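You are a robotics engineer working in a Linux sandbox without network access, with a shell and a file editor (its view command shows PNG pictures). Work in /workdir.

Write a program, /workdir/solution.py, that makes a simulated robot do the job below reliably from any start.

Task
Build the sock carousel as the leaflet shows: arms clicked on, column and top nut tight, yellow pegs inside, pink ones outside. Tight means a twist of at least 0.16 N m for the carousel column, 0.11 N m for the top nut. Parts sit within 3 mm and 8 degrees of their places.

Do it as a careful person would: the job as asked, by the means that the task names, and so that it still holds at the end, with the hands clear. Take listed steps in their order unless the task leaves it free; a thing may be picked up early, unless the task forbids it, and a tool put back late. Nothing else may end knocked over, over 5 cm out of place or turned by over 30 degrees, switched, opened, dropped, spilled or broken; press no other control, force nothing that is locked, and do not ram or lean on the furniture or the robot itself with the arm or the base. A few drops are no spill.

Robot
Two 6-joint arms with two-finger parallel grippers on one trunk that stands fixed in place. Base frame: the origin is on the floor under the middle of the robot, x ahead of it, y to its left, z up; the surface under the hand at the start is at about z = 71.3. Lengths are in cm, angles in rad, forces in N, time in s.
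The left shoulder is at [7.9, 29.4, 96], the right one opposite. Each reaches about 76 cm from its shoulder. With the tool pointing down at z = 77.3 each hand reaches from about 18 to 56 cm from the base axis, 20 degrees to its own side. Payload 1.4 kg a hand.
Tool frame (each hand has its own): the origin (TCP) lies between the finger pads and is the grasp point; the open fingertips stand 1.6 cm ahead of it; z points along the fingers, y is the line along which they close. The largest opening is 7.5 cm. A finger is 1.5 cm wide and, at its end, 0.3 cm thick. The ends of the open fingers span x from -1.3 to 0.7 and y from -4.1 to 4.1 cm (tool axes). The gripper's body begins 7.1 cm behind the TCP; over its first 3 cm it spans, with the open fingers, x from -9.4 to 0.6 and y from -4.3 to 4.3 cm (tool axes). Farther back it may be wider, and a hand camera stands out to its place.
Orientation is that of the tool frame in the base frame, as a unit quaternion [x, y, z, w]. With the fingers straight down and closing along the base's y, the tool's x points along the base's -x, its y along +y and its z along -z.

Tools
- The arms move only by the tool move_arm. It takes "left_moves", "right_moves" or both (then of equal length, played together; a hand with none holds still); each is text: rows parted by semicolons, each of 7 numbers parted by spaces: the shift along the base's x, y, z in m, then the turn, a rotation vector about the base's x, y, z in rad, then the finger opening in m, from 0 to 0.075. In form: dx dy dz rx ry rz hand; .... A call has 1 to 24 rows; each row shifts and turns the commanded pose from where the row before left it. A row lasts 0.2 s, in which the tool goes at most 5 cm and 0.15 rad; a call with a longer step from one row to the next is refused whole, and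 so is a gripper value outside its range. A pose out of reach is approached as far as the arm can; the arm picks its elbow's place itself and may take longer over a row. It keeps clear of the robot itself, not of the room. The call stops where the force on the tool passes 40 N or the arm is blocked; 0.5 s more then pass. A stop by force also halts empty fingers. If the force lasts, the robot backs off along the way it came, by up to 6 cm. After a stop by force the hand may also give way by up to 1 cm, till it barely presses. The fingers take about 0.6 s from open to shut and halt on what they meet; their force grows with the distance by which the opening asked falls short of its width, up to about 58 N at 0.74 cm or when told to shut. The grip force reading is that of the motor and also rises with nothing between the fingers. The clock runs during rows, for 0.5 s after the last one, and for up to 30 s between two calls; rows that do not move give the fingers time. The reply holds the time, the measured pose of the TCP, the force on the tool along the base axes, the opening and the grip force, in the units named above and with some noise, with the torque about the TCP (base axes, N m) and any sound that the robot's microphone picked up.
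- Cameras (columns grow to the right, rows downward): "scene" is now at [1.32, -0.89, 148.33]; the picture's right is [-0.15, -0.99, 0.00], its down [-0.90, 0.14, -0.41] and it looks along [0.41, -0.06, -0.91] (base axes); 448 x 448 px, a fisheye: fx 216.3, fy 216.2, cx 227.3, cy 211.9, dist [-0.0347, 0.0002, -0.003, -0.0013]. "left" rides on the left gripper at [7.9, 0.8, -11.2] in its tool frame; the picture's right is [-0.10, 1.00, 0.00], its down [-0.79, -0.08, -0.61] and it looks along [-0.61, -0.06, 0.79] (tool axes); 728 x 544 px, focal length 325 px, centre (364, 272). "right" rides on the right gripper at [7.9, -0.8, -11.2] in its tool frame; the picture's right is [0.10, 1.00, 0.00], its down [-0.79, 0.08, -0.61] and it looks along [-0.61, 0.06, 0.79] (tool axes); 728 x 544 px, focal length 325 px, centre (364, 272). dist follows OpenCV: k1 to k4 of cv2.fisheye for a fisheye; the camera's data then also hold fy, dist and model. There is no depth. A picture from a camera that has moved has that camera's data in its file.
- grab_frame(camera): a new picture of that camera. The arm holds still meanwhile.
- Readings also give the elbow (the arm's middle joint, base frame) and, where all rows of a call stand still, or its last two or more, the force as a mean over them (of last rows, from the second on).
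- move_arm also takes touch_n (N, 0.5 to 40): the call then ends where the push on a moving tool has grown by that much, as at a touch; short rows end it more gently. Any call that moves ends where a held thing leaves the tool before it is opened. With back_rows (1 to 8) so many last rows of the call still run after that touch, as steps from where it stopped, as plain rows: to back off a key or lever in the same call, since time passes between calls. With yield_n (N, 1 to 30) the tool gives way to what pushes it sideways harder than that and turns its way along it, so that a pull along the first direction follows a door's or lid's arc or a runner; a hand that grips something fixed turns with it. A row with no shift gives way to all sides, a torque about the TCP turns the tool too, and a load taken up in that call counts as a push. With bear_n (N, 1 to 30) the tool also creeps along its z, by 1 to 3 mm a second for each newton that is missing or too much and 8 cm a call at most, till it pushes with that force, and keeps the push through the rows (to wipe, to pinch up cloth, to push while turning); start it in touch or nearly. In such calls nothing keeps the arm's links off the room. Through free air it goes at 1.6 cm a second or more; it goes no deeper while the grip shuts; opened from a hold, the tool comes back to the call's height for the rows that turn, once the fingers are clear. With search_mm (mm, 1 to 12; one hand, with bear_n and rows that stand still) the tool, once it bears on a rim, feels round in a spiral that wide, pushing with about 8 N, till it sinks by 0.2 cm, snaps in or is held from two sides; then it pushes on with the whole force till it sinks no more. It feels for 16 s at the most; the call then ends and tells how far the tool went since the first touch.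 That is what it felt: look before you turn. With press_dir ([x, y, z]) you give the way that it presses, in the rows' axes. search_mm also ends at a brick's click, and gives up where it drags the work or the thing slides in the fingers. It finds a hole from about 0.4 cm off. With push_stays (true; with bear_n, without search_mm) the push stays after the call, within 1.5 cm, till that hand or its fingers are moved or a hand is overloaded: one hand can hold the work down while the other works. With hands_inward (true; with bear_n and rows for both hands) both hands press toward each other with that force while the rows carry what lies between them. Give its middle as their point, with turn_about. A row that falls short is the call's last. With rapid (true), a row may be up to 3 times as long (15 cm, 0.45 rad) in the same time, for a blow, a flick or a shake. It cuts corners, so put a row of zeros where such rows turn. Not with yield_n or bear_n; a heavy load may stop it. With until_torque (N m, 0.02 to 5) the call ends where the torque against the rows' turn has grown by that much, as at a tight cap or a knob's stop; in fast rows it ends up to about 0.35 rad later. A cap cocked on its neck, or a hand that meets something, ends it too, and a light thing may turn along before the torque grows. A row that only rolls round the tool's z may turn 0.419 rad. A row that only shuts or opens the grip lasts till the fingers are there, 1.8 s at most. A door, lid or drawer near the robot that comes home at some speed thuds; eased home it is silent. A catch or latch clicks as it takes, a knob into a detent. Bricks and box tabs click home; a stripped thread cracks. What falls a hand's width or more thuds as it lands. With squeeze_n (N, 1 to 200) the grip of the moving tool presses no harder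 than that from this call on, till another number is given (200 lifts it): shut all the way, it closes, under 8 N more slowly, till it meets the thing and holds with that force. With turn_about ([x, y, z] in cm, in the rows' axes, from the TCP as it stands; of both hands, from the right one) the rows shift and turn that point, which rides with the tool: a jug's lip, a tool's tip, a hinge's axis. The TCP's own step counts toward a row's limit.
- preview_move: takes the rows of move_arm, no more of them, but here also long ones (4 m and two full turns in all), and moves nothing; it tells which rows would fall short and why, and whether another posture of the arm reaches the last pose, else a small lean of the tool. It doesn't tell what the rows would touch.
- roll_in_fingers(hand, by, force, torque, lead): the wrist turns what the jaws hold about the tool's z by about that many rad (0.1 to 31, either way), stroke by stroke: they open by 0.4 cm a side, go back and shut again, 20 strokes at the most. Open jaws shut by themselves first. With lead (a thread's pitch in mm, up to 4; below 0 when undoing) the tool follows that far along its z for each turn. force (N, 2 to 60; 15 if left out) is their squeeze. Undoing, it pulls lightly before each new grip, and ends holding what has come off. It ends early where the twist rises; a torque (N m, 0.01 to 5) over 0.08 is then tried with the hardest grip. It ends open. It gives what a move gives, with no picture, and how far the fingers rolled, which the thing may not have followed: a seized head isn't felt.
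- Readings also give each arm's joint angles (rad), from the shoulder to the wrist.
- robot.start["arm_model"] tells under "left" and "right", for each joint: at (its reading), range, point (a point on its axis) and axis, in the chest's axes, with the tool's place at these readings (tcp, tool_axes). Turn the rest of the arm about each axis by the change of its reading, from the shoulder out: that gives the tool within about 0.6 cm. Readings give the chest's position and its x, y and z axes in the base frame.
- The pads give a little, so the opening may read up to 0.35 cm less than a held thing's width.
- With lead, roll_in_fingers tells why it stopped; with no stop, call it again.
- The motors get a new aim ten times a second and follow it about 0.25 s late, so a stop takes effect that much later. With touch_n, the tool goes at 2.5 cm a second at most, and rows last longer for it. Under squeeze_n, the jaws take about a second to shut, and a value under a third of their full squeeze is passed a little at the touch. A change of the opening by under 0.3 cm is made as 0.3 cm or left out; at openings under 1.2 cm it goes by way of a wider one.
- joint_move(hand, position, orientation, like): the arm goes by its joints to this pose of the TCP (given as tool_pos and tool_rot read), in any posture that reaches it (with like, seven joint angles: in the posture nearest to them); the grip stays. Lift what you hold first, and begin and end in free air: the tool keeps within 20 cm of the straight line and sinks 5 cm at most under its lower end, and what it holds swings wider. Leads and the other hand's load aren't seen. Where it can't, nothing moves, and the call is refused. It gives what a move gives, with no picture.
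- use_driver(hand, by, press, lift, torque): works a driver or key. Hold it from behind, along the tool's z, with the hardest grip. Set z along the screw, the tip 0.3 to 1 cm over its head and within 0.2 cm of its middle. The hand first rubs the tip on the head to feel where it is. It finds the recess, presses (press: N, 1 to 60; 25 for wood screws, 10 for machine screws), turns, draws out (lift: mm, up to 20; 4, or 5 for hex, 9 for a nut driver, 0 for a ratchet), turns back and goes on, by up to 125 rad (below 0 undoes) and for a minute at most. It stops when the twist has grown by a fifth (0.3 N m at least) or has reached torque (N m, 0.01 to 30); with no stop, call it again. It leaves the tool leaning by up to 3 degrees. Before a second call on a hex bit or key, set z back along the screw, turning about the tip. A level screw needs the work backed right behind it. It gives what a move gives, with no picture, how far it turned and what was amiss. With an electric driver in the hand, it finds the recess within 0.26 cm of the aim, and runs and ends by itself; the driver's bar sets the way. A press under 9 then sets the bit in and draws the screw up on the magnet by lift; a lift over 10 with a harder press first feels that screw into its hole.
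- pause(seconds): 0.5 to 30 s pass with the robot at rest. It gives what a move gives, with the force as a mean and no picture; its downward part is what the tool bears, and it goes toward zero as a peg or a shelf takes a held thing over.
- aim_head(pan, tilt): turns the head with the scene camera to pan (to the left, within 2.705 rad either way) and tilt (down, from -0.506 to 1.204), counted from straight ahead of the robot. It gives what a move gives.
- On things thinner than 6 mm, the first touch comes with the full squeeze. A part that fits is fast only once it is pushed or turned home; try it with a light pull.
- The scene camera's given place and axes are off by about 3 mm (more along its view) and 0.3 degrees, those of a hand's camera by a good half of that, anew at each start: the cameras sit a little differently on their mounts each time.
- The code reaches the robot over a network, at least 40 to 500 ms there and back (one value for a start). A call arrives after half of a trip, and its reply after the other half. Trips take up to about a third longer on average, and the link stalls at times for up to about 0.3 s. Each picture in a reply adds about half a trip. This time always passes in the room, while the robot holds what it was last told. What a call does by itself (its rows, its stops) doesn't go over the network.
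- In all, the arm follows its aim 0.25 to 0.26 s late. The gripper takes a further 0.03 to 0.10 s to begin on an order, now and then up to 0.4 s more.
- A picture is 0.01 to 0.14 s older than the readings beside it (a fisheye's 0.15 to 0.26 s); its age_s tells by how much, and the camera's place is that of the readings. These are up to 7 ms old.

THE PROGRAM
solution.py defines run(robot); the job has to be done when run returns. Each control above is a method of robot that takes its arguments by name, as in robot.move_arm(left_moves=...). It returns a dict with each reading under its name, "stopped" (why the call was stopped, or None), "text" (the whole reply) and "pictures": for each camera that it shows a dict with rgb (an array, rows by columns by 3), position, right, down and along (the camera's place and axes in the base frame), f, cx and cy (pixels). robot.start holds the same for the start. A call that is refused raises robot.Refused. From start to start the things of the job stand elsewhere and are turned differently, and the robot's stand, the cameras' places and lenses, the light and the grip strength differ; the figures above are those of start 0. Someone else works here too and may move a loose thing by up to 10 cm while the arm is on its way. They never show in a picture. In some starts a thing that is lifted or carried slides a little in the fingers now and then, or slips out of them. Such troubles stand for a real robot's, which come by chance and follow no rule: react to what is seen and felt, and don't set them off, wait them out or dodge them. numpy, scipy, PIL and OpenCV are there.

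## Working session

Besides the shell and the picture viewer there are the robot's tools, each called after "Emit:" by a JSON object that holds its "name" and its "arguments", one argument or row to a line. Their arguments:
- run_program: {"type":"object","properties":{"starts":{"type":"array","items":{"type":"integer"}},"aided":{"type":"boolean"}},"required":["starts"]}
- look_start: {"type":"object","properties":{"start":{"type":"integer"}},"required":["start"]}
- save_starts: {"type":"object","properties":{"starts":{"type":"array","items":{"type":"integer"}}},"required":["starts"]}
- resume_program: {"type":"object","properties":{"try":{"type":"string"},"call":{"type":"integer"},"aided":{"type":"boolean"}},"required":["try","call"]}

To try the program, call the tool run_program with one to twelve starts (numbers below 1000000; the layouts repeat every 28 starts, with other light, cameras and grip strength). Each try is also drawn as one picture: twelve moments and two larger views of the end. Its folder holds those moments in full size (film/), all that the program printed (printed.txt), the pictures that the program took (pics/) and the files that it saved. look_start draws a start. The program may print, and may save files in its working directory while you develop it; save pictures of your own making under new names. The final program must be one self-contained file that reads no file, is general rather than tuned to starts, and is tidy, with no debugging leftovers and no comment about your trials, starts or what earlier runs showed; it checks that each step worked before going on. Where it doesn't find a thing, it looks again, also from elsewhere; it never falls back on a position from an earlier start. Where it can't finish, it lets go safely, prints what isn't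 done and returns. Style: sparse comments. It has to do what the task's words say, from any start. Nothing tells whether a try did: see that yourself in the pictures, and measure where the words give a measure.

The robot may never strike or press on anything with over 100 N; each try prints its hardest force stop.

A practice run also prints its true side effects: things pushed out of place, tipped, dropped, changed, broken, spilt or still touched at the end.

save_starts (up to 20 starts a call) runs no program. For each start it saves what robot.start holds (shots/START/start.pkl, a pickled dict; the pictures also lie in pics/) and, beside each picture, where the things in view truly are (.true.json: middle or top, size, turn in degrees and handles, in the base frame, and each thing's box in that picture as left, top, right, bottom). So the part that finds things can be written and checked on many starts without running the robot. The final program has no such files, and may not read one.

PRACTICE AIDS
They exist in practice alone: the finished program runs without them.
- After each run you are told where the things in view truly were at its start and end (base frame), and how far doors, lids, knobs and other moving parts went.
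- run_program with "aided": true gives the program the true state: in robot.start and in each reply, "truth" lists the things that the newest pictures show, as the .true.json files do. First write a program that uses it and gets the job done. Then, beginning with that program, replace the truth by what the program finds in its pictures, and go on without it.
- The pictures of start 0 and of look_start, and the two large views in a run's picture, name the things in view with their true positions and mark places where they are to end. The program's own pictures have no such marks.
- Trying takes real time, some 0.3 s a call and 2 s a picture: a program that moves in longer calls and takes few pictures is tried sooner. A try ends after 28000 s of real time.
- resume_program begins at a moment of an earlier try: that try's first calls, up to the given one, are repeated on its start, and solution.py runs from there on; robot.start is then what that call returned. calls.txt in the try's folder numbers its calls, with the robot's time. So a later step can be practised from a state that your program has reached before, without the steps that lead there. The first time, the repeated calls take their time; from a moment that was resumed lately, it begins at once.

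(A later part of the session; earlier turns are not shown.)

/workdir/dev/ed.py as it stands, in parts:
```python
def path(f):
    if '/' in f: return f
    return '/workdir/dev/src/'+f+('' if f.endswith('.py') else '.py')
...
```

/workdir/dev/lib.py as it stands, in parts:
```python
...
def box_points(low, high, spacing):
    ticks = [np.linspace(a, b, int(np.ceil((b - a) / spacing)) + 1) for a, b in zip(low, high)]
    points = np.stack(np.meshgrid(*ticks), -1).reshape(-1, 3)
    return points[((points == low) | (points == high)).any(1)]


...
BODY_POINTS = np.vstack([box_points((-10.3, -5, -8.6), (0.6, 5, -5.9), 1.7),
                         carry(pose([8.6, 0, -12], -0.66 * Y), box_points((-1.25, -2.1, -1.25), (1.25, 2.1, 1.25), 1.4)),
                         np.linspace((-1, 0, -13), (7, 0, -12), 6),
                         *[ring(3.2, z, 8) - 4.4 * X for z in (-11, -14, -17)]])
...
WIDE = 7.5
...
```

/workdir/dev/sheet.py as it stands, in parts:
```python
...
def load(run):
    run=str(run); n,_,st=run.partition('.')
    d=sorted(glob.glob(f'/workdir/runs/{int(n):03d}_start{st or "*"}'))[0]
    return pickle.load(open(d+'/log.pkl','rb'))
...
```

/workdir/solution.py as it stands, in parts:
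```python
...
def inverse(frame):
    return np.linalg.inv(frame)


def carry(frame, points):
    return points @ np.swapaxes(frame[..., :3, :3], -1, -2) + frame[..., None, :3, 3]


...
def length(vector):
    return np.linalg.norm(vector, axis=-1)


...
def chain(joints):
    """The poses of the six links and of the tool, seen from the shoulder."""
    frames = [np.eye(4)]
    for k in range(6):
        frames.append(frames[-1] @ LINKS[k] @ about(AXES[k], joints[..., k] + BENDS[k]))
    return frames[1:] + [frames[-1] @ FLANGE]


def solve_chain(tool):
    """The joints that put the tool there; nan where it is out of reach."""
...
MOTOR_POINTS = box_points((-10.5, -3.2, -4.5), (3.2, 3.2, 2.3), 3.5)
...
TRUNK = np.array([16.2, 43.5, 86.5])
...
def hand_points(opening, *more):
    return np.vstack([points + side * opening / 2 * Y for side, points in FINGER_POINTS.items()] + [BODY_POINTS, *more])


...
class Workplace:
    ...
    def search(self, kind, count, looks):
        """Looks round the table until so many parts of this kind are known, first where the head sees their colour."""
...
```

```bash
cd /workdir && sed -n 400,790p dev/src/h_build.py
```

```text
        tip = hand.load.seat @ lip
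        for _ in range(4):
            aim = tip, nudge(hand.here @ tip, gap(slot @ lip, hand.here @ tip) * [0, 0, 0, 1, 1, 1]), 0, SQUARE
            trace('square', hand.miss(*aim)[0], hand.force)
            if abs(hand.miss(*aim)[0][5]) < 1:
                break
            hand.trim(*aim, tries=2)
            slot = self.aim_load(hand, index, 0.1, False)
        return slot

    @staticmethod
    def click(hand, tool):
        """Presses harder and harder until the snap is heard."""
        joints = np.tile(hand.joints_for(tool), (2, 1))
        for push in (6, 12, 17, 22, 27, 32):
            if 'snap' in hand.heard or not hand.follow(joints, push):
                break
            trace('push', push, hand.force, hand.heard)
        hand.relax()
        return 'snap' in hand.heard

    def press(self, hand, tool):
        """Pushes a peg down through its tight hole, little harder than it needs and slanting toward the foot."""
        way, push = 0.02 * (self.carousel.frame - tool)[:3, 3] * (X + Y) - Z, 6
        for _ in range(16):
            before = (hand.here - tool)[2, 3]
            hand.slide(shifted(tool, max(before - 1, -1) * Z), 0.5, push=push, way=way)
            after = (hand.here - tool)[2, 3]
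            trace('press', push, after, hand.force, near(hand.robot, 'peg', tool[:3, 3], 2), tr(hand.robot, 'column'))
            if before - after < 0.25:
                if after < 0.05 * (push - 6) or push > 16:
                    break
                push += 3
        hand.relax()
        return after

    def mount(self, move):
        hand, kind, index = move.hand, move.part.kind, move.index
        fitting, carousel = FITTINGS[kind], self.carousel
        self.travel(hand, hand.joints_for(shifted(move.target, fitting.hover * Z) @ inverse(hand.load.seat)))
        hand.heard = ''
        slot = self.enter(hand, index)
        tool = shifted(slot, fitting.rest * Z) @ inverse(hand.load.seat)
        if kind is ARM:
            left = (self.square(hand, index, slot) - hand.here @ hand.load.seat) @ [*fitting.lip, 1]
            if not self.click(hand, shifted(hand.here, left[2] * Z)):
                raise Trouble('the arm does not click')
            carousel.skews[index] = -gap(self.aim_load(hand, index, 0.1, False), hand.here @ hand.load.seat)[5]
            trace('skew', carousel.skews * 57.3)
        elif kind in PEGS.values():
            if self.press(hand, tool) > fitting.entry - 1.5:
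                raise Trouble('the %s has stuck' % kind.name)
        elif hand.land(tool) > max(fitting.entry - fitting.rest - 0.55, 0.3):
            raise Trouble('the %s does not go down' % kind.name)
        trace('seated', gap(hand.here, tool), hand.force, near(hand.robot, kind.name.split()[-1], slot[:3, 3], 3))
        self.let_go(hand, 4.5 * Z)
        carousel.add(kind, index)
        self.check(hand, PI / 4 if kind is HUB else 0.4)

    def check(self, hand=None, turn=0.4):
        """Makes sure that the unchecked parts sit home, looking again from elsewhere where a picture leaves doubt."""
        carousel = self.carousel
        heights = {entry: [] for entry in carousel.unchecked}
        for look in range(6):
            if look or not hand:
                hand = self.face_carousel(carousel.unchecked)
            picture = hand.look()
            foot = carousel.locate(picture, turn)
            debug(hand, picture)
            for kind, index in list(carousel.unchecked):
                limit = 0.2 + (FITTINGS[kind].rest + 0.3) * (kind in THREADS and kind not in self.tight)
                height, seen = carousel.inspect(picture, foot, kind, index), heights[kind, index]
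                seen += [height] * (not np.isnan(height))
                if height < limit:
                    carousel.unchecked.remove((kind, index))
                elif len(seen) > 1 and min(seen[-2:]) == np.inf:
                    carousel.unchecked.remove((kind, index))
                    carousel.remove(kind, index)
                    self.tight.discard(kind)
                    raise Trouble('the %s has not stayed in its place' % kind.name)
                elif len(seen) > 1 and max(seen[-2:]) < np.inf:
                    self.push_home(kind, index, seen[-1])
                    seen.clear()
                    break
            if not carousel.unchecked:
                return
        print('Not seen to sit home:', ', '.join(kind.name for kind, _ in carousel.unchecked))
        carousel.unchecked = []

    def face_carousel(self, entries):
        """Takes a hand to where its camera sees these parts from the side."""
        spots = np.array([point(self.carousel.slot(kind, index), kind.shape.middle + Z) for kind, index in entries])
        options = []
        for hand in self.hands:
            joints, shows = self.viewpoints(hand, spots, np.ones(len(spots)), 300)
            sights = spots.mean(0) - hand.camera(joints, 0.0, hand.errors)[:, :3, 3]
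            scores = shows.sum(1) - 0.1 * length(sights) - 2 * np.abs(unit(sights)[:, 2] + 0.65)
            options += [(score, hand, stop) for score, stop in zip(scores, joints)]
        _, hand, joints = max(options, key=lambda option: option[0] + 0.7 * self.random.random())
        self.travel(hand, joints)
        return hand

    def push_home(self, kind, index, height):
        """Presses a part that stands proud with the shut fingertips."""
        if kind in THREADS:
            self.tight.discard(kind)
            return
        top = pose({HUB: (1.0, 0, HUB_TOP), ARM: (PIN_HOLE + 1.2, 0, ARM_TOP)}.get(kind, (0, 0, PEG_TOP)))
        spots = shifted(self.carousel.slot(kind, index) @ top, (height + 1.2) * Z) @ about(Z, yaws(24, 2 * PI))
        heights, options = self.heights(), []
        for hand in self.hands:
            costs, frames = self.access(hand, spots, TOUCHES, heights, False)
            options += zip(costs + 4 * TOUCHES.costs, [hand] * len(costs), frames @ TOUCHES.frames)
        cost, hand, tool = min(options, key=lambda option: option[0])
        if not np.isfinite(cost):
            raise Trouble('no hand can press the %s home' % kind.name)
        self.travel(hand, hand.joints_for(shifted(tool, 3 * Z)), 0.0)
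        tool = shifted(tool, (self.aim_at(hand, kind, index, 0.2) @ top - spots[0])[:3, 3])
        hand.settle(shifted(tool, (height + 0.8) * Z), 0.15, 3)
        hand.heard = ''
        (self.click if kind is ARM else self.press)(hand, tool)
        hand.slide(shifted(hand.here, 4 * Z))

    def screw(self, kind):
        """Turns the part down stroke by stroke, and tightens it once it stops."""
        carousel, thread, opening = self.carousel, THREADS[kind], GRIPS[kind].widths[0] + 2.7
        hand = min(self.hands, key=lambda other: length(other.shoulder[:3, 3] - carousel.frame[:3, 3]))
        knob = FITTINGS[kind].slots[0] @ pose(thread.knob * Z)
        facing = heading(carousel.frame[:3, 3] - hand.shoulder[:3, 3])

        def come_over():
            self.travel(hand, hand.joints_for(tool_pose(point(carousel.frame @ knob, 5 * Z), facing, 0, -SWEEP)), opening)
            picture = hand.look()
            tool = tool_pose((carousel.locate(picture, PI / 4) @ knob)[:3, 3], facing)
            debug(hand, picture)
            hand.settle(shifted(tool, 2.5 * Z) @ about(Z, -SWEEP), 0.2, 2)
            return tool
        tool = come_over()
        for count in range(thread.strokes + 10):
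            level = shifted(tool, (0.1 + FITTINGS[kind].rest * max(0, 1 - count / thread.strokes)) * Z)
            if self.stroke(hand, level, opening, kind):
                continue
            hand.slide(shifted(hand.here, 4 * Z))
            tool = come_over()
            if self.tighten(hand, tool, opening, thread.twist):
                self.tight.add(kind)
                hand.slide(shifted(hand.here, 5 * Z))
                return
        raise Trouble('the %s does not get tight' % kind.name)

    @staticmethod
    def stroke(hand, tool, opening, kind):
        """Half a turn with a light grip; tells whether the part ran freely."""
        hand.slide(tool @ about(Z, -SWEEP))
        hand.stay(1, 0, squeeze_n=22)
        if hand.width < GRIPS[kind].widths[0] - 0.9:
            hand.stay(1, opening)
            raise Trouble('there is nothing to turn')
        rolls = np.linspace(-SWEEP, SWEEP, 15)[1:]
        free = hand.follow(hand.joints_for(tool @ about(Z, rolls)), 2, rapid=True, until_torque=0.11) and hand.torque[2] < 0.2
        trace('stroke', free, hand.joints[5], hand.torque, hand.force, hand.width, (hand.here - tool)[:3, 3], (hand.reply['stopped'] or '')[:70],
              tr(hand.robot, kind.name.split()[-1])[-1:])
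        hand.stay(1, opening)
        if free:
            hand.follow(hand.joints_for(tool @ about(Z, rolls[::-1] - 0.25)), rapid=True)
        return free

    @staticmethod
    def tighten(hand, tool, opening, twist):
        """Winds the wrist up little by little with a firm grip, leaning on the part; tells whether it bore the twist."""
        start = tool @ about(Z, -SWEEP)
        hand.slide(start)
        hand.settle(start, 0.2, 2)
        hand.stay(1, 0, squeeze_n=200)
        start, tight = hand.here, False
        for roll in np.arange(0, 0.5, 0.015):
            hand.follow(hand.joints_for(start @ about(Z, [roll, roll])), 8)
            trace('tighten', roll, hand.joints[5], hand.torque, hand.force, tr(hand.robot, 'column', 'nut', 'foot'), hand.heard)
            tight = hand.torque[2] > twist
            if tight or roll > 0.15 and hand.torque[2] < 0.17:
                break
        hand.follow(np.tile(hand.joints, (2, 1)) - 0.01 * np.eye(6)[5])
        hand.stay(2, opening)
        return tight

    def add(self, kind):
        if not self.search(kind, 1, 12):
            raise Trouble('the %s is not to be seen' % kind.name)
        move = (not self.carousel.count(ARM) and self.rescue()) or self.choose(kind)
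        for again in (True, True, False):
            if move.spin:
                trace('spin', move.spin)
                self.turn_hub(move.spin)
                move = self.choose(kind, again)
        self.carry_out(move)

    def carry_out(self, move):
        trace('move', move.part.kind.name, move.cost, move.hand.name, move.grip.leans, move.grip.costs, move.grip.widths, move.index, move.part.middle)
        if not move.grip.widths[0]:
            return self.drag(move)
        self.pick(move)
        if move.index is None:
            self.set_down(move.hand, move.target)
        else:
            self.mount(move)

    def put_back(self, hand):
        """Sets the load down where that is easiest, be it where it came from."""
        load, heights, options = hand.load, self.heights(), []
        stages = list(self.stages(load.kind, load.move.source, heights))
        for frame in [load.move.source] * (not load.move.part.perched) + list(self.random.permutation(stages)[:80]):
            cost, target = self.access(hand, variants(load.kind, frame), load.move.grip, heights, False)
            if np.isfinite(cost[0]) and heights.clearance(carry(frame, cloud(load.kind.shape, 0.8)) + 0.2 * Z) >= 0.3:
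                options.append((2 * cost[0] + 0.2 * self.remoteness(frame[:3, 3]) - 2 * frame[2, 2], target[0]))
        if not options:
            raise Trouble('no room to put the %s down' % load.kind.name)
        self.set_down(hand, min(options, key=lambda option: option[0])[1])

    def recover(self):
        """Empties the hands, lifts them clear and takes stock."""
        for hand in self.hands:
            kind, low = hand.load and hand.load.kind, self.heights().clearance(carry(hand.here, hand.points())) < 2
            if kind and not hand.holds():
                hand.stay(2, max(hand.width, hand.load.width) + 1.2)
                hand.load = None
            if low:
                hand.slide(shifted(hand.here, 4 * Z), 0.8)
            if hand.load:
                self.put_back(hand)
            elif kind:
                self.scan(hand)
                self.search(kind, self.loose(kind), 5)
        if self.carousel and self.carousel.lost:
            self.park(self.hands)
            self.carousel.frame = snap(self.overview(), FOOT, self.carousel.frame, 13)
            self.carousel.lost = False

    def attempt(self, step, *arguments):
        """Tries a step until it goes through."""
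        for self.doubt in range(8):
            try:
                if self.doubt:
                    self.recover()
                return step(*arguments)
            except (Trouble, self.robot.Refused) as trouble:
                print('Trying again:', trouble)
                trace('TROUBLE', trouble)
        raise Trouble('too many setbacks')

    def look_round(self):
        self.take_in(self.overview(), 0.3)
        for hand in self.hands:
            self.survey(hand, 8)
        for kind in KINDS[:-1]:
            self.search(kind, kind.count, 4)
        if not self.map.sure(FOOT):
            raise Trouble('the foot is not to be seen')
        foot = self.map.sure(FOOT)[0]
        self.map.parts.remove(foot)
        self.carousel = Carousel(foot.middle)

    def next_step(self):
        """Does the next thing that the leaflet asks for; tells whether all is built and checked."""
        if not self.carousel:
            return self.look_round()
        if self.carousel.unchecked:
            return self.check()
        for kind in FITTINGS:
            if self.loose(kind):
                return self.add(kind)
            if kind in THREADS and kind not in self.tight:
                return self.screw(kind)
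        self.carousel.unchecked = [entry for entry in self.carousel.filled if entry[0] in (NUT, *PEGS.values())]
        self.check()
        return len(self.tight) == len(THREADS)

    def build(self):
        for _ in range(70):
            if self.attempt(self.next_step):
                return self.park(self.hands)
            checkpoint(self)
        raise Trouble('it takes too many steps')

    def give_up(self):
        """Puts down what is held, draws the hands back and tells what is left to do."""
        for step in (self.recover, lambda: self.park(self.hands)):
            try:
                step()
            except (Trouble, self.robot.Refused):
                pass
        left = ['%s (%d)' % (kind.name, self.loose(kind)) for kind in FITTINGS if self.loose(kind)]
        left += ['tightening the ' + kind.name for kind in THREADS if kind not in self.tight]
        return ', '.join(left) or 'the last check'

    def endings(self, kind, spins):
        """For each hand and grip, the best way to hold a part at a free slot, with the hub spun by one of spins."""
        carousel, grips, best = self.carousel, GRIPS[kind], {}
        free = [index for index in range(kind.count) if (kind, index) not in carousel.filled]
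        spun = carousel.spun
        for angle in spins:
            carousel.spun = about(Z, angle) @ spun
            heights = self.heights()
            goals = np.array([variants(kind, shifted(carousel.slot(kind, index), FITTINGS[kind].rest * Z)) for index in free])
            for hand in self.hands:
                costs, targets = self.access(hand, goals.reshape(-1, 4, 4), grips, heights, False, max(4, FITTINGS[kind].hover + 0.4))
                costs += grips.costs + (SPIN + 0.2 * abs(angle)) * bool(angle) + self.doubt * self.random.random(len(costs))
                for k in np.flatnonzero(np.isfinite(costs)):
                    index = free[length(goals[:, 0, :3, 3] - targets[k][:3, 3]).argmin()]
                    if (hand, k) not in best or costs[k] < best[hand, k].cost:
                        best[hand, k] = Move(costs[k], None, hand, grips[[k]], None, targets[k], index, angle)
        carousel.spun = spun
        return list(best.values())

    def choose(self, kind, may_spin=True):
        """The next move toward fitting a part of this kind: straight, else by a new grip, else by clearing room."""
        may_spin = may_spin and kind in ON_HUB and self.carousel.count(ARM)
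        ends = self.endings(kind, wrap(yaws(12, 2 * PI)) if may_spin else [0.0])
        if not ends:
            raise Trouble('no hand can put the %s in its place' % kind.name)
        parts = {part: self.heights(part) for part in self.map.sure(kind)[:self.loose(kind)]}
        moves = [move for part, heights in parts.items() for move in self.direct(part, ends, heights)]
        if cheapest(moves) > DETOUR + 2.5 + self.doubt:
            for part, heights in parts.items():
                def onward(frame):
                    moved = replace(part, frame=frame)
                    costs = [cheapest(self.direct(moved, ends, heights)), FAR + self.remoteness(moved.middle)]
                    if kind in PEGS.values() and not moved.upright:
                        costs += [12 + self.pick_costs(hand, moved, RAISING, heights)[0].min() for hand in self.hands]
                    return min(costs)
                moves += self.detours(part, onward)
                if cheapest(moves) > 9:
                    moves += self.shifts(part, onward)
        for part in parts:
            if cheapest(moves) >= FAR:
                moves += self.clearings(part)
        if not moves:
            raise Trouble('no hand can take hold of the %s' % kind.name)
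        return min(moves, key=lambda move: move.cost)

    def rescue(self):
        """A move for a part that the finished carousel would shut in, if there is one."""
        for part in self.map.parts:
            if part.kind in (NUT, *ON_HUB) and length(part.middle - self.carousel.frame[:3, 3]) < 24:
                outlook = self.outlook(part)
                moves = self.detours(part, outlook) if outlook(part.frame) > 4 else []
                if cheapest(moves) < FAR:
                    return min(moves, key=lambda move: move.cost)
        return None

    def turn_hub(self, angle):
        """Leads an arm round between the open fingers, by as much of angle as a hand can."""
        carousel, heights, options = self.carousel, self.heights(), []
        surroundings = Heights(self.ground)
        turns = carousel.frame @ about(Z, np.linspace(0, angle, 13)) @ inverse(carousel.frame)
        for hand, (kind, index) in product(self.hands, carousel.filled):
            if kind is ARM:
                frame = carousel.slot(ARM, index)
                for cost, grip in zip(self.access(hand, frame[None], STRADDLES, heights, False)[0] + STRADDLES.costs, STRADDLES.frames):
                    joints = hand.joints_for(shifted(turns[:, None] @ frame @ grip, np.outer([0, 4], Z)))
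                    steps = np.cumprod(surroundings.arm_clearance(hand, joints, hand_points(3.5)).min(1) >= 1).sum()
                    options.append((cost - 0.5 * steps, steps, hand, index, grip))
        cost, steps, hand, index, grip = min(options, key=lambda option: option[0])
        if not np.isfinite(cost) or steps < 3:
            raise Trouble('no hand can turn the hub')
        self.travel(hand, hand.joints_for(shifted(carousel.slot(ARM, index) @ grip, 4 * Z)), 3.5)
        tool = self.aim_at(hand, ARM, index, 0.2) @ grip
        hand.settle(shifted(tool, 2.5 * Z), 0.3, 2)
        hand.slide(tool)
        angle *= (steps - 1) / 12
        arc = carousel.frame @ about(Z, np.linspace(0, angle, int(abs(angle) / 0.1) + 2)) @ inverse(carousel.frame) @ tool
        joints = hand.joints_for(arc)
        hand.follow(joints[np.cumprod(hand.leeway(joints) > -0.02) > 0])
        carousel.spun = about(Z, angle) @ carousel.spun
        hand.slide(shifted(hand.here, 4 * Z))
        self.aim_at(hand, ARM, index, 0.4)

    def aim_at(self, hand, kind, index, turn):
        picture = hand.look()
        slot = self.carousel.sight(picture, kind, index, turn)
        debug(hand, picture)
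        return slot
```

```bash
cd /workdir && sed -n 1,135p dev/src/d_arm.py
```

```text
# ---------------------------------------------------------------- the arms' geometry

UPPER_ARM, FOREARM, WRIST, SHOULDER_OFFSET, ELBOW_BEND = 26.4, 25.22, 7.44, 2.0, 0.2403
FLANGE = pose([4.4, 0, 16.6])
LINKS = pose([(0, 0, 0), (SHOULDER_OFFSET, 0, 0), (0, 0, UPPER_ARM), (0, 0, FOREARM), (0, 0, WRIST), (0, 0, 0)])
AXES = np.array([Z, Y, Y, Y, X, Z])
BENDS = np.array([0, 0, -ELBOW_BEND, ELBOW_BEND, 0, 0])
# mass in kg, the link that bears it and its place on that link
MASSES = [(1.3, 1, (0, 0, 13)), (0.9, 2, (0, 0, 13)), (0.4, 3, (0, 0, 4)), (0.4, 4, (0, 0, 3.5)), (0.7, 5, (1.8, 0, 9))]
# what the readings may be off by: joint zeros, shoulder's pose, camera's mount, flex per N m, play
ERROR_SPREAD = np.r_[[0.035] * 6, 0.8, 0.8, 0.8, 0.015, 0.015, 0.001, [0.17] * 3, [0.003] * 3,
                     1e-5, 0.002, 0.003, 0.008, 0.015, 1e-5, [0.001] * 6]
USUAL_ERRORS = np.r_[np.zeros(18), 0, 0.0007, 0, 0.008, 0.008, 0, -0.0028, -0.001, -0.0002, -0.0006, -0.0011, -0.0012]


def chain(joints):
    """The poses of the six links and of the tool, seen from the shoulder."""
    frames = [np.eye(4)]
    for k in range(6):
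        frames.append(frames[-1] @ LINKS[k] @ about(AXES[k], joints[..., k] + BENDS[k]))
    return frames[1:] + [frames[-1] @ FLANGE]


def solve_chain(tool):
    """The joints that put the tool there; nan where it is out of reach."""
    wrist = point(tool, -FLANGE[:3, 3])
    swing = heading(wrist)
    local = spin(np.multiply.outer(-swing, Z)) @ tool[..., :3, :3]
    pitch = np.arctan2(local[..., 0, 2], local[..., 2, 2]) % (2 * PI)
    out = length(wrist[..., :2]) - SHOULDER_OFFSET - WRIST * np.sin(pitch)
    up = wrist[..., 2] - WRIST * np.cos(pitch)
    cosine = (out ** 2 + up ** 2 - UPPER_ARM ** 2 - FOREARM ** 2) / (2 * UPPER_ARM * FOREARM)
    elbow = np.arccos(np.where(np.abs(cosine) < 1, cosine, np.nan))
    lift = np.arctan2(out, up) - np.arctan2(FOREARM * np.sin(elbow), UPPER_ARM + FOREARM * np.cos(elbow))
    return np.stack([swing, lift, elbow + ELBOW_BEND, pitch - lift - elbow - ELBOW_BEND,
                     np.arcsin(-local[..., 1, 2].clip(-1, 1)), np.arctan2(local[..., 1, 0], local[..., 1, 1])], -1)


def weight_torques(joints):
    links, torques = chain(joints), np.zeros_like(joints)
    for mass, bearer, place in MASSES:
        centre = point(links[bearer], place)
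        for k in range(bearer + 1):
            moment = np.cross(centre - links[k][..., :3, 3], -0.0981 * mass * Z)
            torques[..., k] += (moment * (links[k][..., :3, :3] @ AXES[k])).sum(-1)
    return torques


def read_pose(reply, name):
    return pose(reply[name + '_tool_pos'], Rotation.from_quat(reply[name + '_tool_rot']).as_rotvec())


class Linkage:
    """One arm: where its readings put the tool, and where the tool truly is by the errors learnt so far."""

    def __init__(self, name, start):
        model = start['arm_model'][name]
        self.name, self.side = name, model['axis'][0][2]
        self.shoulder = pose(np.round(start['chest position'], 1) + [*model['point'][0][:2], 0])
        self.low, self.high = np.sort([self.from_reading(ends) for ends in np.array(model['range']).T], 0)
        self.low[2] = 0.42
        self.mount = inverse(read_pose(start, name)) @ camera_pose(start['pictures'][name])
        self.errors = USUAL_ERRORS.copy()

    def from_reading(self, reading):
        return (np.delete(reading, 2) - [0, 0, 0, 0, PI / 2, 0]) * [self.side, 1, 1, 1, self.side, self.side]

    def to_reading(self, joints):
        return np.insert(joints * [self.side, 1, 1, 1, self.side, self.side] + [0, 0, 0, 0, PI / 2, 0], 2, 0)

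    def read_tool(self, joints):
        return self.shoulder @ chain(joints)[-1]

    def read_joints(self, tool):
        return solve_chain(inverse(self.shoulder) @ tool)

    def base(self, errors):
        return self.shoulder @ pose(errors[..., 6:9], errors[..., 9:12])

    def links(self, joints, gears=0.0, errors=None):
        """gears tells for each joint, from -1 to 1, at which end of its play the motor stands."""
        errors = self.errors if errors is None else errors
        base = self.base(errors)
        return [base @ frame for frame in chain(joints + self.bias(joints, errors) + errors[..., 24:] * gears)]

    @staticmethod
    def bias(joints, errors):
        return errors[..., :6] + errors[..., 18:24] * weight_torques(joints)

    def tool(self, joints):
        return self.links(joints)[-1]

    def lens(self, errors=None):
        errors = self.errors if errors is None else errors
        return self.mount @ pose(errors[..., 12:15], errors[..., 15:18])

    def camera(self, joints, gears, errors):
        return self.links(joints, gears, errors)[-1] @ self.lens(errors)

    def joints_for(self, tool):
        true = solve_chain(inverse(self.base(self.errors)) @ tool)
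        return true - self.bias(np.nan_to_num(true) - self.errors[:6], self.errors)

    def leeway(self, joints):
        """How far the nearest joint is from its limit."""
        return np.nan_to_num(np.minimum(joints - self.low, self.high - joints).min(-1), nan=-1)

    def reaches(self, tools):
        return self.leeway(self.joints_for(tools)) > 0


# ---------------------------------------------------------------- the map

@dataclass(eq=False)
class Part:
    """votes: the evidence that a lying column points the way its frame has it."""
    kind: Kind
    frame: np.ndarray
    merit: float = 0.0
    seen_at: int = 0
    looks: int = 0
    rest: np.ndarray = None
    votes: float = 1.0
    perched: bool = False

    @property
    def middle(self):
        return point(self.frame, self.kind.shape.middle)

    @property
    def upright(self):
        return self.frame[2, 2] > 0.97

    def overlaps(self, other):
        if self.kind.colour != other.kind.colour and (BLOCK in (self.kind, other.kind) or self.perched or other.perched):
```

```bash
cd /workdir && cat > /tmp/p.py <<'EOF'
import pickle, numpy as np, re, collections
data, sh = pickle.load(open('runs/057_start35/probe.pkl','rb'))
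print(len(data), sh)
c=collections.Counter()
for name, tools, op, text in data:
    c[re.sub(r'[\d.]+','N',text)[:0]+' | '.join(sorted(set(re.findall(r'row \d+: ([^;)]*)',text))))]+=1
print(c)
for d in data[:6]: print(d[0], len(d[1]), d[2], d[3][:400])
EOF
dev/py /tmp/p.py; cat dev/py; cat dev/go; cat dev/final_main.py
```

```text
900 [('left', array([[ 1.,  0.,  0.,  6.],
       [ 0.,  1.,  0., 30.],
       [ 0.,  0.,  1., 96.],
       [ 0.,  0.,  0.,  1.]])), ('right', array([[  1.,   0.,   0.,   6.],
       [  0.,   1.,   0., -30.],
       [  0.,   0.,   1.,  96.],
       [  0.,   0.,   0.,   1.]]))]
Counter({"the arm would meet the robot's body": 459, 'the arm would meet the other arm': 399, '': 41, 'joint 4 at its end (1 is at the shoulder': 1})
left 23 3.5 every row is in reach
right 23 1.3 right hand would fall short: row 11, 12, 13, 14, 15, 16, 17, 18, 19, 20, 21, 22, 23 (row 11: the arm would meet the robot's body; short by 1.0 cm and 0.0 rad; no clear posture reaches the last pose from here)
left 23 3.5 left hand would fall short: row 6, 7, 8, 9, 10, 11, 12, 13, 14, 15, 16, 17, 18, 19, 20, 21, 22, 23 (row 6: the arm would meet the robot's body; short by 0.5 cm and 0.0 rad; no clear posture reaches the last pose from here)
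right 23 3.5 right hand would fall short: row 11, 12, 13, 14, 15, 16, 17, 18, 19, 20, 21, 22, 23 (row 11: the arm would meet the robot's body; short by 0.9 cm and 0.0 rad; no clear posture reaches the last pose from here)
left 23 3.5 every row is in reach
right 23 7.5 right hand would fall short: row 3, 4, 5, 6, 7, 8, 9, 10, 11, 12, 13, 14, 15, 16, 17, 18, 19, 20, 21, 22, 23 (row 3: the arm would meet the robot's body; short by 1.0 cm and 0.0 rad; no clear posture reaches the last pose from here)
#!/bin/bash
PYTHONPATH=$PYTHONPATH:/workdir/dev OMP_NUM_THREADS=1 OPENBLAS_NUM_THREADS=1 python3 "$@"
#!/bin/bash
# dev/go [RUN CALL [code]] : build solution.py that resumes from a saved state (or runs from the start)
cd /workdir
if [ -n "$1" ]; then d=$(ls -d runs/$(printf %03d ${1%%.*})_start$( [[ $1 == *.* ]] && echo ${1##*.} || echo '*')); echo $d; boot="robot,W=boot(robot,'/workdir/$d/state_$2.pkl')"; else boot="robot=Logged(robot); W=WORK[0]=Builder(robot)"; fi
cat > /tmp/main.py <<EOT
def run(robot):
    $boot
    try:
        ${3:-W.build()}
    except Exception: traceback.print_exc(file=sys.stdout)
    robot.save()
EOT
python3 dev/build.py dev/devrun.py dev/xlib.py /tmp/x.py /tmp/main.py && python3 -c "import solution" && python3 -m pyflakes solution.py 2>/dev/null | head


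def run(robot):
    builder = None
    try:
        builder = Builder(robot)
        builder.build()
        print('The carousel is built.')
    except (Trouble, robot.Refused) as trouble:
        print('Stopped: %s. Not done: %s.' % (trouble, builder.give_up() if builder else 'everything'))
```

```bash
cd /workdir && dev/go && cat > /tmp/p.py <<'EOF'
import pickle, numpy as np, re, collections, sys
sys.path.insert(0,'/workdir')
from solution import *
np.set_printoptions(precision=1, suppress=True, linewidth=200)
data, sh = pickle.load(open('runs/057_start35/probe.pkl','rb'))
sh=dict(sh)
rows=[]
for name, tools, op, text in data:
    m=re.search(r'\(row (\d+): ([^;)]*); short by ([\d.]+)',text)
    if m and int(m.group(1))>2:
        k=int(m.group(1))-1
        rows.append((name, tools[k], op, m.group(2), float(m.group(3)), tools[k-1]))
print(len(rows), collections.Counter(r[3] for r in rows))
for why in ("body","other arm"):
  n=0
  for name,tool,op,w,short,prev in rows:
    if why in w and n<45:
        n+=1
        q=solve_chain(inverse(sh[name])@tool)
        pts=carry(tool,hand_points(op))
        links=[sh[name]@f for f in chain(q)]
        mot=carry(links[4],MOTOR_POINTS)
        def d(p): return (np.abs(p)-TRUNK).max(-1).min()
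        print(name, 'tcp',tool[:3,3],'z',np.round(tool[:3,2],1),'q',q,'short',short,'hand',round(d(pts),1),'motor',round(d(mot),1),'wrist',links[4][:3,3],'elbow',links[2][:3,3])
  print()
EOF
dev/py /tmp/p.py
```

```text
456 Counter({"the arm would meet the robot's body": 444, 'the arm would meet the other arm': 12})
right tcp [ 20.  -16.9  86.4] z [ 0.4  0.  -0.9] q [ 1.1 -0.3  2.6  0.6  0.3 -0.3] short 1.0 hand 1.2 motor 12.1 wrist [ 14.7 -13.3 102.4] elbow [  3.6 -34.5 121.4]
left tcp [25.  -0.3 77.3] z [ 0.1 -0.4 -0.9] q [-0.9  0.5  2.1  0.2  0.2 -0.4] short 0.5 hand -0.7 motor 7.3 wrist [27.9  4.  93.7] elbow [ 15.3  18.9 119.3]
right tcp [ 20.  -19.1  84.9] z [-0.2 -0.1 -1. ] q [ 0.8  0.1  2.3  1.  -0.1 -1.2] short 0.9 hand 0.3 motor 9.7 wrist [ 21.8 -13.  100.8] elbow [  8.9 -26.8 122.3]
right tcp [ 28.  -17.5  87.4] z [ 0.7  0.1 -0.7] q [ 1.1 -0.3  3.  -0.1  0.6 -1.8] short 1.0 hand -2.0 motor 4.7 wrist [ 13.2 -17.4  96. ] elbow [  2.8 -35.7 121. ]
left tcp [20.  22.4 87.4] z [ 0.1 -0.2 -1. ] q [-0.6 -0.5  2.6  0.8  0.1  0.9] short 0.4 hand 1.9 motor 14.7 wrist [ 18.4  21.8 104.5] elbow [ -3.1  36.  119. ]
left tcp [20.  20.7 80.9] z [-0.2 -0.1 -1. ] q [-0.5  0.1  2.5  0.7  0.2  0.5] short 0.7 hand -0.6 motor 7.9 wrist [25.7 19.2 97. ] elbow [ 10.8  27.4 122.2]
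left tcp [26.   1.3 76.3] z [ 0.1 -0.3 -1. ] q [-1.   0.5  2.2  0.2  0.1  1. ] short 0.8 hand -0.0 motor 3.9 wrist [22.8  1.9 93.2] elbow [ 13.3  17.8 119.4]
left tcp [24.   4.5 78.1] z [-0.  -0.6 -0.8] q [-0.8  0.2  2.6 -0.2  0.5  1. ] short 0.9 hand 0.5 motor 5.0 wrist [23.2 11.6 93.7] elbow [ 11.7  23.9 121.6]
right tcp [ 13.  -19.2  91.7] z [ 0.1  0.1 -1. ] q [ 0.7 -0.7  2.5  1.1 -0.   0.9] short 1.1 hand 3.0 motor 19.0 wrist [ 15.7 -22.5 108.3] elbow [ -5.1 -38.7 116.9]
left tcp [19.  12.3 84.8] z [-0.1 -0.3 -1. ] q [-0.5 -0.1  2.5  0.6  0.3 -1.2] short 0.6 hand 0.6 motor 9.8 wrist [24.  19.4 99.6] elbow [  6.3  29.8 122.3]
right tcp [ 21.  -19.3  81.7] z [ 0.2  0.6 -0.8] q [-0.1 -0.1  2.9  0.1 -0.6  0.7] short 1.2 hand -0.6 motor 3.1 wrist [ 20.8 -31.4  93.9] elbow [  5.7 -30.  122.3]
left tcp [19.   4.3 87.1] z [ 0.  0. -1.] q [-1.3  0.2  2.   0.9 -0.   1.1] short 0.8 hand 0.5 motor 14.4 wrist [ 15.2   0.8 103.5] elbow [  8.4  22.4 121.7]
left tcp [26.  13.1 91.4] z [ 0.8  0.2 -0.5] q [-1.3  0.1  2.4  0.5 -1.   0.7] short 0.6 hand -0.1 motor 7.2 wrist [11.4  6.7 97.8] elbow [  7.1  25.3 122.2]
left tcp [13.  19.4 86.8] z [-0.3  0.  -1. ] q [-0.9 -0.1  2.4  1.   0.2  0.6] short 0.4 hand -1.5 motor 11.2 wrist [ 18.1  14.9 102.6] elbow [  5.2  31.  122.2]
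right tcp [  8.  -14.4  90. ] z [ 0.3  0.3 -0.9] q [ 2.  -0.5  2.6  0.9  0.4 -0.2] short 1.2 hand 1.1 motor 14.7 wrist [  0.3 -16.4 105.3] elbow [ 10.3 -40.4 118.8]
left tcp [19.  16.1 80.3] z [ 0.1 -0.4 -0.9] q [-0.5 -0.1  2.7  0.2  0.3 -0.2] short 0.4 hand 0.7 motor 5.9 wrist [22.1 21.4 96.3] elbow [  5.6  30.2 122.3]
right tcp [ 20.  -23.8  84.9] z [-0.5  0.1 -0.8] q [ 0.3  0.1  2.3  1.2 -0.3 -1.8] short 0.7 hand 2.0 motor 11.0 wrist [ 27.2 -22.5 100.4] elbow [ 11.5 -28.1 122.1]
left tcp [22.  19.4 82.2] z [-0.   0.1 -1. ] q [-0.9 -0.   2.5  0.7 -0.1  1.7] short 1.1 hand -1.0 motor 8.4 wrist [18.7 15.  98.5] elbow [  6.9  29.  122.4]
left tcp [20.  14.9 87.1] z [ 0.1 -0.6 -0.8] q [-0.4 -0.4  2.6  0.5  0.5 -0. ] short 0.8 hand 2.0 motor 11.4 wrist [ 22.1  22.5 102.4] elbow [ -0.8  33.2 120.6]
left tcp [20.   1.5 84.8] z [-0.4 -0.2 -0.9] q [-1.   0.4  1.9  0.9  0.5  0.8] short 0.9 hand -0.6 motor 11.1 wrist [ 25.7   1.1 101. ] elbow [ 13.2  19.4 120.1]
left tcp [20.   5.3 84.3] z [ 0.2 -0.1 -1. ] q [-1.1  0.1  2.2  0.5 -0.1 -0.4] short 0.4 hand 0.4 motor 11.6 wrist [ 19.7   4.9 101.4] elbow [  8.6  25.2 122.2]
left tcp [18.  15.1 78.4] z [ 0.   0.1 -1. ] q [-0.8  0.2  2.5  0.5 -0.1 -1. ] short 0.8 hand -0.2 motor 6.0 wrist [21.8 14.8 95.1] elbow [ 10.4  25.7 122.1]
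right tcp [ 22.  -15.4  79.8] z [ 0.4  0.2 -0.9] q [ 0.6 -0.2  2.9 -0.   0.1  1.3] short 1.0 hand -1.4 motor 5.3 wrist [ 18.4 -21.1  95.6] elbow [  2.7 -32.4 121.7]
right tcp [ 19.  -16.5  76.4] z [-0.3 -0.  -1. ] q [ 0.7  0.5  2.3  0.6 -0.2 -0.3] short 1.2 hand 0.2 motor 5.1 wrist [ 26.3 -12.3  91.4] elbow [ 16.9 -20.5 119.3]
right tcp [ 25.  -24.6  78.1] z [-0.1 -0.  -1. ] q [ 0.5  0.1  2.6  0.5 -0.  -1.5] short 0.7 hand -0.9 motor 6.1 wrist [ 24.1 -20.1  94.7] elbow [ 11.1 -27.2 122.1]
left tcp [17.   9.3 87.4] z [-0.4 -0.3 -0.9] q [-0.7  0.2  2.2  0.9  0.5 -0.6] short 0.9 hand -0.3 motor 11.1 wrist [ 27.2  13.3 100.6] elbow [ 11.5  25.7 121.9]
right tcp [ 19.  -17.4  79.2] z [-0.1  0.6 -0.8] q [ 0.   0.3  2.7  0.3 -0.7  0.5] short 0.5 hand -0.4 motor 4.9 wrist [ 24.8 -29.3  90.1] elbow [ 16.5 -29.6 121. ]
left tcp [23.  -7.1 83. ] z [-0.1 -0.5 -0.8] q [-1.1  0.3  2.2  0.2  0.4  1.6] short 0.6 hand -0.9 motor 7.3 wrist [21.2  0.8 98.2] elbow [ 10.7  20.9 121.1]
right tcp [ 14.  -20.4  88.3] z [ 0. -0. -1.] q [ 1.  -0.4  2.5  1.   0.  -0.3] short 0.4 hand 0.0 motor 15.9 wrist [ 14.6 -15.9 104.9] elbow [  2.2 -36.2 120.7]
left tcp [ 20.  -11.5  85.2] z [-0.3 -0.6 -0.7] q [-1.1  0.4  2.   0.3  0.6  1.5] short 0.5 hand -0.6 motor 8.4 wrist [22.  -2.5 99.6] elbow [ 11.3  19.3 120.4]
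right tcp [ 22.  -17.   77.1] z [ 0.1  0.2 -1. ] q [ 0.7  0.1  2.7  0.2 -0.1 -0.7] short 1.1 hand 0.3 motor 4.9 wrist [ 21.8 -16.7  94.3] elbow [  9.6 -27.  122.3]
left tcp [18.  13.7 88. ] z [ 0.3 -0.4 -0.8] q [-1.  -0.6  2.7  0.5 -0.   0.1] short 1.2 hand -0.4 motor 14.0 wrist [ 14.4  17.9 104.2] elbow [ -1.8  41.2 117.3]
left tcp [19.   7.3 84.6] z [-0.2 -0.4 -0.9] q [-0.6  0.1  2.4  0.6  0.4 -1.3] short 0.9 hand 0.6 motor 8.3 wrist [25.9 15.8 97.9] elbow [ 10.4  26.9 122.2]
left tcp [12.   1.9 87.5] z [-0.1 -0.2 -1. ] q [-1.3  0.1  2.1  0.7  0.2  0.3] short 0.9 hand -0.7 motor 14.8 wrist [ 13.2   1.5 104.6] elbow [  7.2  25.2 122.2]
right tcp [ 20.  -17.7  77.7] z [-0.1 -0.2 -1. ] q [0.6 0.2 2.5 0.6 0.1 1.4] short 1.0 hand 0.1 motor 5.8 wrist [ 24.1 -18.3  94.4] elbow [ 12.2 -26.  121.8]
left tcp [19.   9.4 79.6] z [-0.   0.1 -1. ] q [-1.   0.4  2.1  0.7 -0.1 -0.5] short 1.2 hand -0.2 motor 6.2 wrist [22.9  4.8 95.7] elbow [ 13.1  19.4 120.1]
right tcp [17.  -3.3 81.9] z [-0.2  0.6 -0.8] q [ 0.7  0.2  2.6 -0.  -0.6  1. ] short 1.2 hand -0.4 motor 5.2 wrist [ 24.  -14.1  93.3] elbow [ 12.1 -24.6 121.7]
left tcp [20.  11.2 77.2] z [-0.   0.5 -0.9] q [-1.   0.8  1.8  1.  -0.2 -0.3] short 1.1 hand 0.1 motor 3.3 wrist [23.8  0.  89.7] elbow [ 16.7  12.  114.4]
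right tcp [ 19.  -24.   84.6] z [-0.3 -0.3 -0.9] q [ 0.5  0.3  2.3  1.   0.1 -0.1] short 0.9 hand -0.4 motor 9.1 wrist [ 27.5 -17.4  98. ] elbow [ 13.7 -25.5 121.5]
right tcp [ 17.  -12.8  90.1] z [ 0.1  0.6 -0.8] q [ 0.5 -0.5  2.6  0.6 -0.5  0.3] short 1.1 hand 1.7 motor 13.0 wrist [ 20.2 -22.2 104.1] elbow [ -3.3 -35.1 119.2]
left tcp [15.  -4.3 88.6] z [ 0.2 -0.5 -0.9] q [-1.2  0.   2.3  0.3  0.  -1. ] short 0.7 hand -0.4 motor 13.8 wrist [ 16.5   3.1 104. ] elbow [  7.   27.4 122.4]
left tcp [20.   0.5 87.1] z [ 0.3 -0.2 -0.9] q [-1.4  0.1  2.3  0.4 -0.3  1.2] short 1.0 hand -0.9 motor 10.9 wrist [ 10.7   2.1 101.4] elbow [  6.8  25.2 122.2]
right tcp [ 20.  -13.3  83.1] z [ 0.   0.2 -1. ] q [ 0.6 -0.1  2.6  0.5 -0.1  1.3] short 0.6 hand -0.6 motor 9.3 wrist [ 22.9 -19.3  98.9] elbow [  5.7 -30.2 122.3]
left tcp [20.   1.9 82.8] z [ 0.2 -0.1 -1. ] q [-1.1  0.3  2.1  0.5 -0.1 -0.5] short 0.7 hand 0.6 motor 10.1 wrist [19.9  1.8 99.9] elbow [ 10.   21.9 121.4]
left tcp [22.   5.9 86.6] z [ 0.4 -0.2 -0.9] q [-1.3 -0.   2.4  0.4 -0.3  1. ] short 0.4 hand -0.5 motor 10.7 wrist [ 13.1   5.8 101.3] elbow [  6.5  28.1 122.4]

right tcp [ 26.  -11.4  87.4] z [-0.   0.1 -1. ] q [ 0.8  0.2  2.1  0.8 -0.1 -0.5] short 0.7 hand 4.2 motor 15.0 wrist [ 27.7  -9.5 104.4] elbow [ 10.5 -25.8 122.1]
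right tcp [ 27.  -16.3  80.6] z [-0.5 -0.2 -0.8] q [ 0.7  0.7  1.8  1.3 -0.1 -1.6] short 0.8 hand 4.9 motor 12.1 wrist [33.3 -8.7 94.7] elbow [ 21.  -18.3 116.2]
right tcp [ 21.  -16.5  84.7] z [-0.2 -0.1 -1. ] q [ 0.8  0.3  2.2  1.  -0.1 -0.9] short 1.0 hand 1.5 motor 10.0 wrist [ 24.4  -9.8 100.1] elbow [ 11.8 -23.7 121.6]
left tcp [ 26.  -11.   90.2] z [-0.2 -0.1 -1. ] q [-1.1  0.7  1.2  1.2  0.3  1.9] short 0.8 hand 6.0 motor 17.6 wrist [ 25.4  -9.2 107.3] elbow [ 14.1  13.6 116.7]
right tcp [25.  -1.5 86.8] z [-0.1  0.5 -0.8] q [ 0.7  0.2  2.2  0.4 -0.5  0.5] short 0.4 hand 6.9 motor 11.6 wrist [ 30.2  -9.4 101.1] elbow [ 12.1 -24.8 121.7]
right tcp [ 23.  -17.4  76.9] z [-0.3 -0.4 -0.9] q [ 0.8  0.7  2.   0.9  0.1 -0.6] short 0.4 hand 3.5 motor 6.8 wrist [27.9 -7.3 89.8] elbow [ 19.3 -16.2 116.1]
right tcp [ 21.  -18.   84.9] z [ 0.1 -0.6 -0.8] q [0.9 0.3 2.1 1.1 0.4 1.1] short 0.5 hand 3.3 motor 8.3 wrist [24.  -9.2 99.4] elbow [ 12.6 -22.3 121.1]
right tcp [ 27.  -12.4  79.7] z [-0.5 -0.1 -0.8] q [ 0.7  0.9  1.6  1.3 -0.2 -0.8] short 0.8 hand 9.1 motor 15.2 wrist [36.4 -5.8 92.5] elbow [ 23.3 -16.3 113.2]
right tcp [ 19.  -20.6  77. ] z [-0.  -0.7 -0.7] q [0.9 0.8 2.1 1.  0.4 0.8] short 0.4 hand -2.2 motor 3.2 wrist [23.8 -7.8 87.4] elbow [ 18.9 -13.9 114.7]
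right tcp [ 18.  -14.5  88.1] z [-0.4 -0.2 -0.9] q [ 0.8  0.4  2.   1.2 -0.2  0.1] short 0.8 hand 0.4 motor 11.3 wrist [ 28.1  -9.1 100.9] elbow [ 14.7 -21.8 120.5]
right tcp [26.  -8.9 78.3] z [-0.1 -0.2 -1. ] q [0.7 0.6 2.  0.8 0.1 1.1] short 1.3 hand 2.1 motor 10.5 wrist [31.4 -7.4 94.6] elbow [ 18.1 -19.2 118.3]
right tcp [26.  -1.8 77.3] z [-0.   0.5 -0.8] q [ 0.8  0.4  2.3  0.  -0.4 -0.3] short 1.2 hand 4.1 motor 7.5 wrist [28.3 -7.2 93.4] elbow [ 15.2 -20.6 119.9]
```

```bash
cd /workdir && cat > /tmp/p.py <<'EOF'
import pickle, numpy as np, re, collections, sys
sys.path.insert(0,'/workdir')
from solution import *
from scipy.optimize import least_squares
np.set_printoptions(precision=2, suppress=True, linewidth=200)
data, sh = pickle.load(open('runs/057_start35/probe.pkl','rb'))
sh=dict(sh)
T=[];O=[];S=[]
for name, tools, op, text in data:
    m=re.search(r'\(row (\d+): ([^;)]*); short by ([\d.]+)',text)
    if m and int(m.group(1))>2 and 'body' in m.group(2):
        k=int(m.group(1))-1
        t=tools[k].copy(); t[0,3]+=0.5
        if t[2,3]<84: T.append(t);O.append(op);S.append(name=='left')
T=np.array(T);O=np.array(O);S=np.array(S)
print(len(T))
def dist(p,box):
    d=np.stack([p[...,0]-box[0],p[...,2]-box[1]],-1)
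    return np.where((d>0).any(-1),length(np.maximum(d,0)),d.max(-1))
rng=np.random.default_rng(0)
for K in (2,3,4,5):
  best=None
  for trial in range(25):
    x0=np.r_[16,86,np.array([[0,0,0,1.5],[-4.4,0,-7,5],[8,0,-12,2],[-2,0,-3,2],[-8,0,-7,3]])[:K].ravel()+rng.normal(size=4*K)*1.5]
    def f(x):
        s=x[2:].reshape(-1,4)
        c=carry(T,s[:,:3])
        return np.r_[(dist(c,x[:2])-s[:,3]).min(1),(x[0]-15)*.1]
    r=least_squares(f,x0,loss='soft_l1',f_scale=0.4)
    if best is None or r.cost<best.cost: best=r
  print(K,best.cost,best.x[:2],best.x[2:].reshape(-1,4).tolist() and np.round(best.x[2:].reshape(-1,4),1).tolist(),np.percentile(best.fun,[0,5,50,95,100]))
  print([ (o, np.round(best.fun[:-1][O==o].mean(),2)) for o in set(O)])
cur=np.array([ (np.abs(carry(t,hand_points(o)))-TRUNK).max(-1).min() for t,o in zip(T,O)])
print(np.percentile(cur,[0,5,25,50,75,95,100]))
for o in set(O): print(o,np.percentile(cur[O==o],[0,5,25,50,75,95,100]))
EOF
dev/py /tmp/p.py
```

```text
231
2 61.43583893485832 [25.43 89.34] [[-2.9, 0.1, -2.7, -3.2], [-3.6, 0.0, -6.6, -1.8]] [-2.32 -1.68  0.01  3.    6.81]
[(np.float64(1.3), np.float64(0.42)), (np.float64(3.5), np.float64(-0.0)), (np.float64(7.5), np.float64(0.13))]
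3 32.453295226631845 [23.92 89.36] [[-2.9, 0.2, 0.1, -2.8], [-4.2, -0.0, -5.8, -0.6], [7.2, 0.1, -8.5, -4.8]] [-2.83 -1.37  0.02  0.94  1.37]
[(np.float64(1.3), np.float64(-0.06)), (np.float64(3.5), np.float64(-0.08)), (np.float64(7.5), np.float64(-0.05))]
4 24.772134837497596 [23.98 90.84] [[-0.5, -3.6, -1.5, -5.6], [-4.7, 0.1, -7.3, -1.1], [7.3, -0.1, -9.5, -5.3], [-0.9, 3.7, -1.8, -5.3]] [-2.24 -1.09 -0.03  0.95  1.55]
[(np.float64(1.3), np.float64(0.01)), (np.float64(3.5), np.float64(-0.01)), (np.float64(7.5), np.float64(-0.02))]
5 18.26589421498507 [14.48 84.85] [[-0.3, -4.5, -2.8, 3.4], [-7.4, -4.3, -6.6, 4.1], [7.9, 0.2, -11.9, 3.6], [-0.8, 4.1, -1.9, 3.9], [-7.5, 5.5, -6.2, 3.3]] [-1.25 -0.77 -0.02  0.94  1.69]
[(np.float64(1.3), np.float64(0.05)), (np.float64(3.5), np.float64(0.03)), (np.float64(7.5), np.float64(0.02))]
[-1.94 -1.16 -0.57  0.06  0.73  1.58  2.71]
1.3 [-1.44 -1.22 -0.51  0.55  1.09  1.94  2.71]
3.5 [-1.79 -1.01 -0.26  0.39  0.75  1.5   1.96]
7.5 [-1.94 -1.04 -0.7  -0.46 -0.06  0.52  0.82]
```

```bash
cd /workdir && cat >> /tmp/p.py <<'EOF'
cur=np.array([ (np.abs(carry(t,hand_points(WIDE)))-TRUNK).max(-1).min() for t,o in zip(T,O)])
print('wide',np.percentile(cur,[0,5,25,50,75,95,100]))
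P=np.vstack([BODY_POINTS, box_points((-1.3,-4.3,-7),(0.7,4.3,1.6),3)])
cur=np.array([ (np.abs(carry(t,P))-TRUNK).max(-1).min() for t,o in zip(T,O)])
print('box',np.percentile(cur,[0,5,25,50,75,95,100]), len(P), len(hand_points(WIDE)))
EOF
sed -i 's/for K in (2,3,4,5)/for K in ()/' /tmp/p.py; dev/py /tmp/p.py
```

```text
231
[-1.94 -1.16 -0.57  0.06  0.73  1.58  2.71]
1.3 [-1.44 -1.22 -0.51  0.55  1.09  1.94  2.71]
3.5 [-1.79 -1.01 -0.26  0.39  0.75  1.5   1.96]
7.5 [-1.94 -1.04 -0.7  -0.46 -0.06  0.52  0.82]
wide [-1.94 -1.21 -0.71 -0.42 -0.03  0.37  0.82]
box [-1.94 -1.16 -0.44  0.1   0.58  1.01  1.73] 242 630
```

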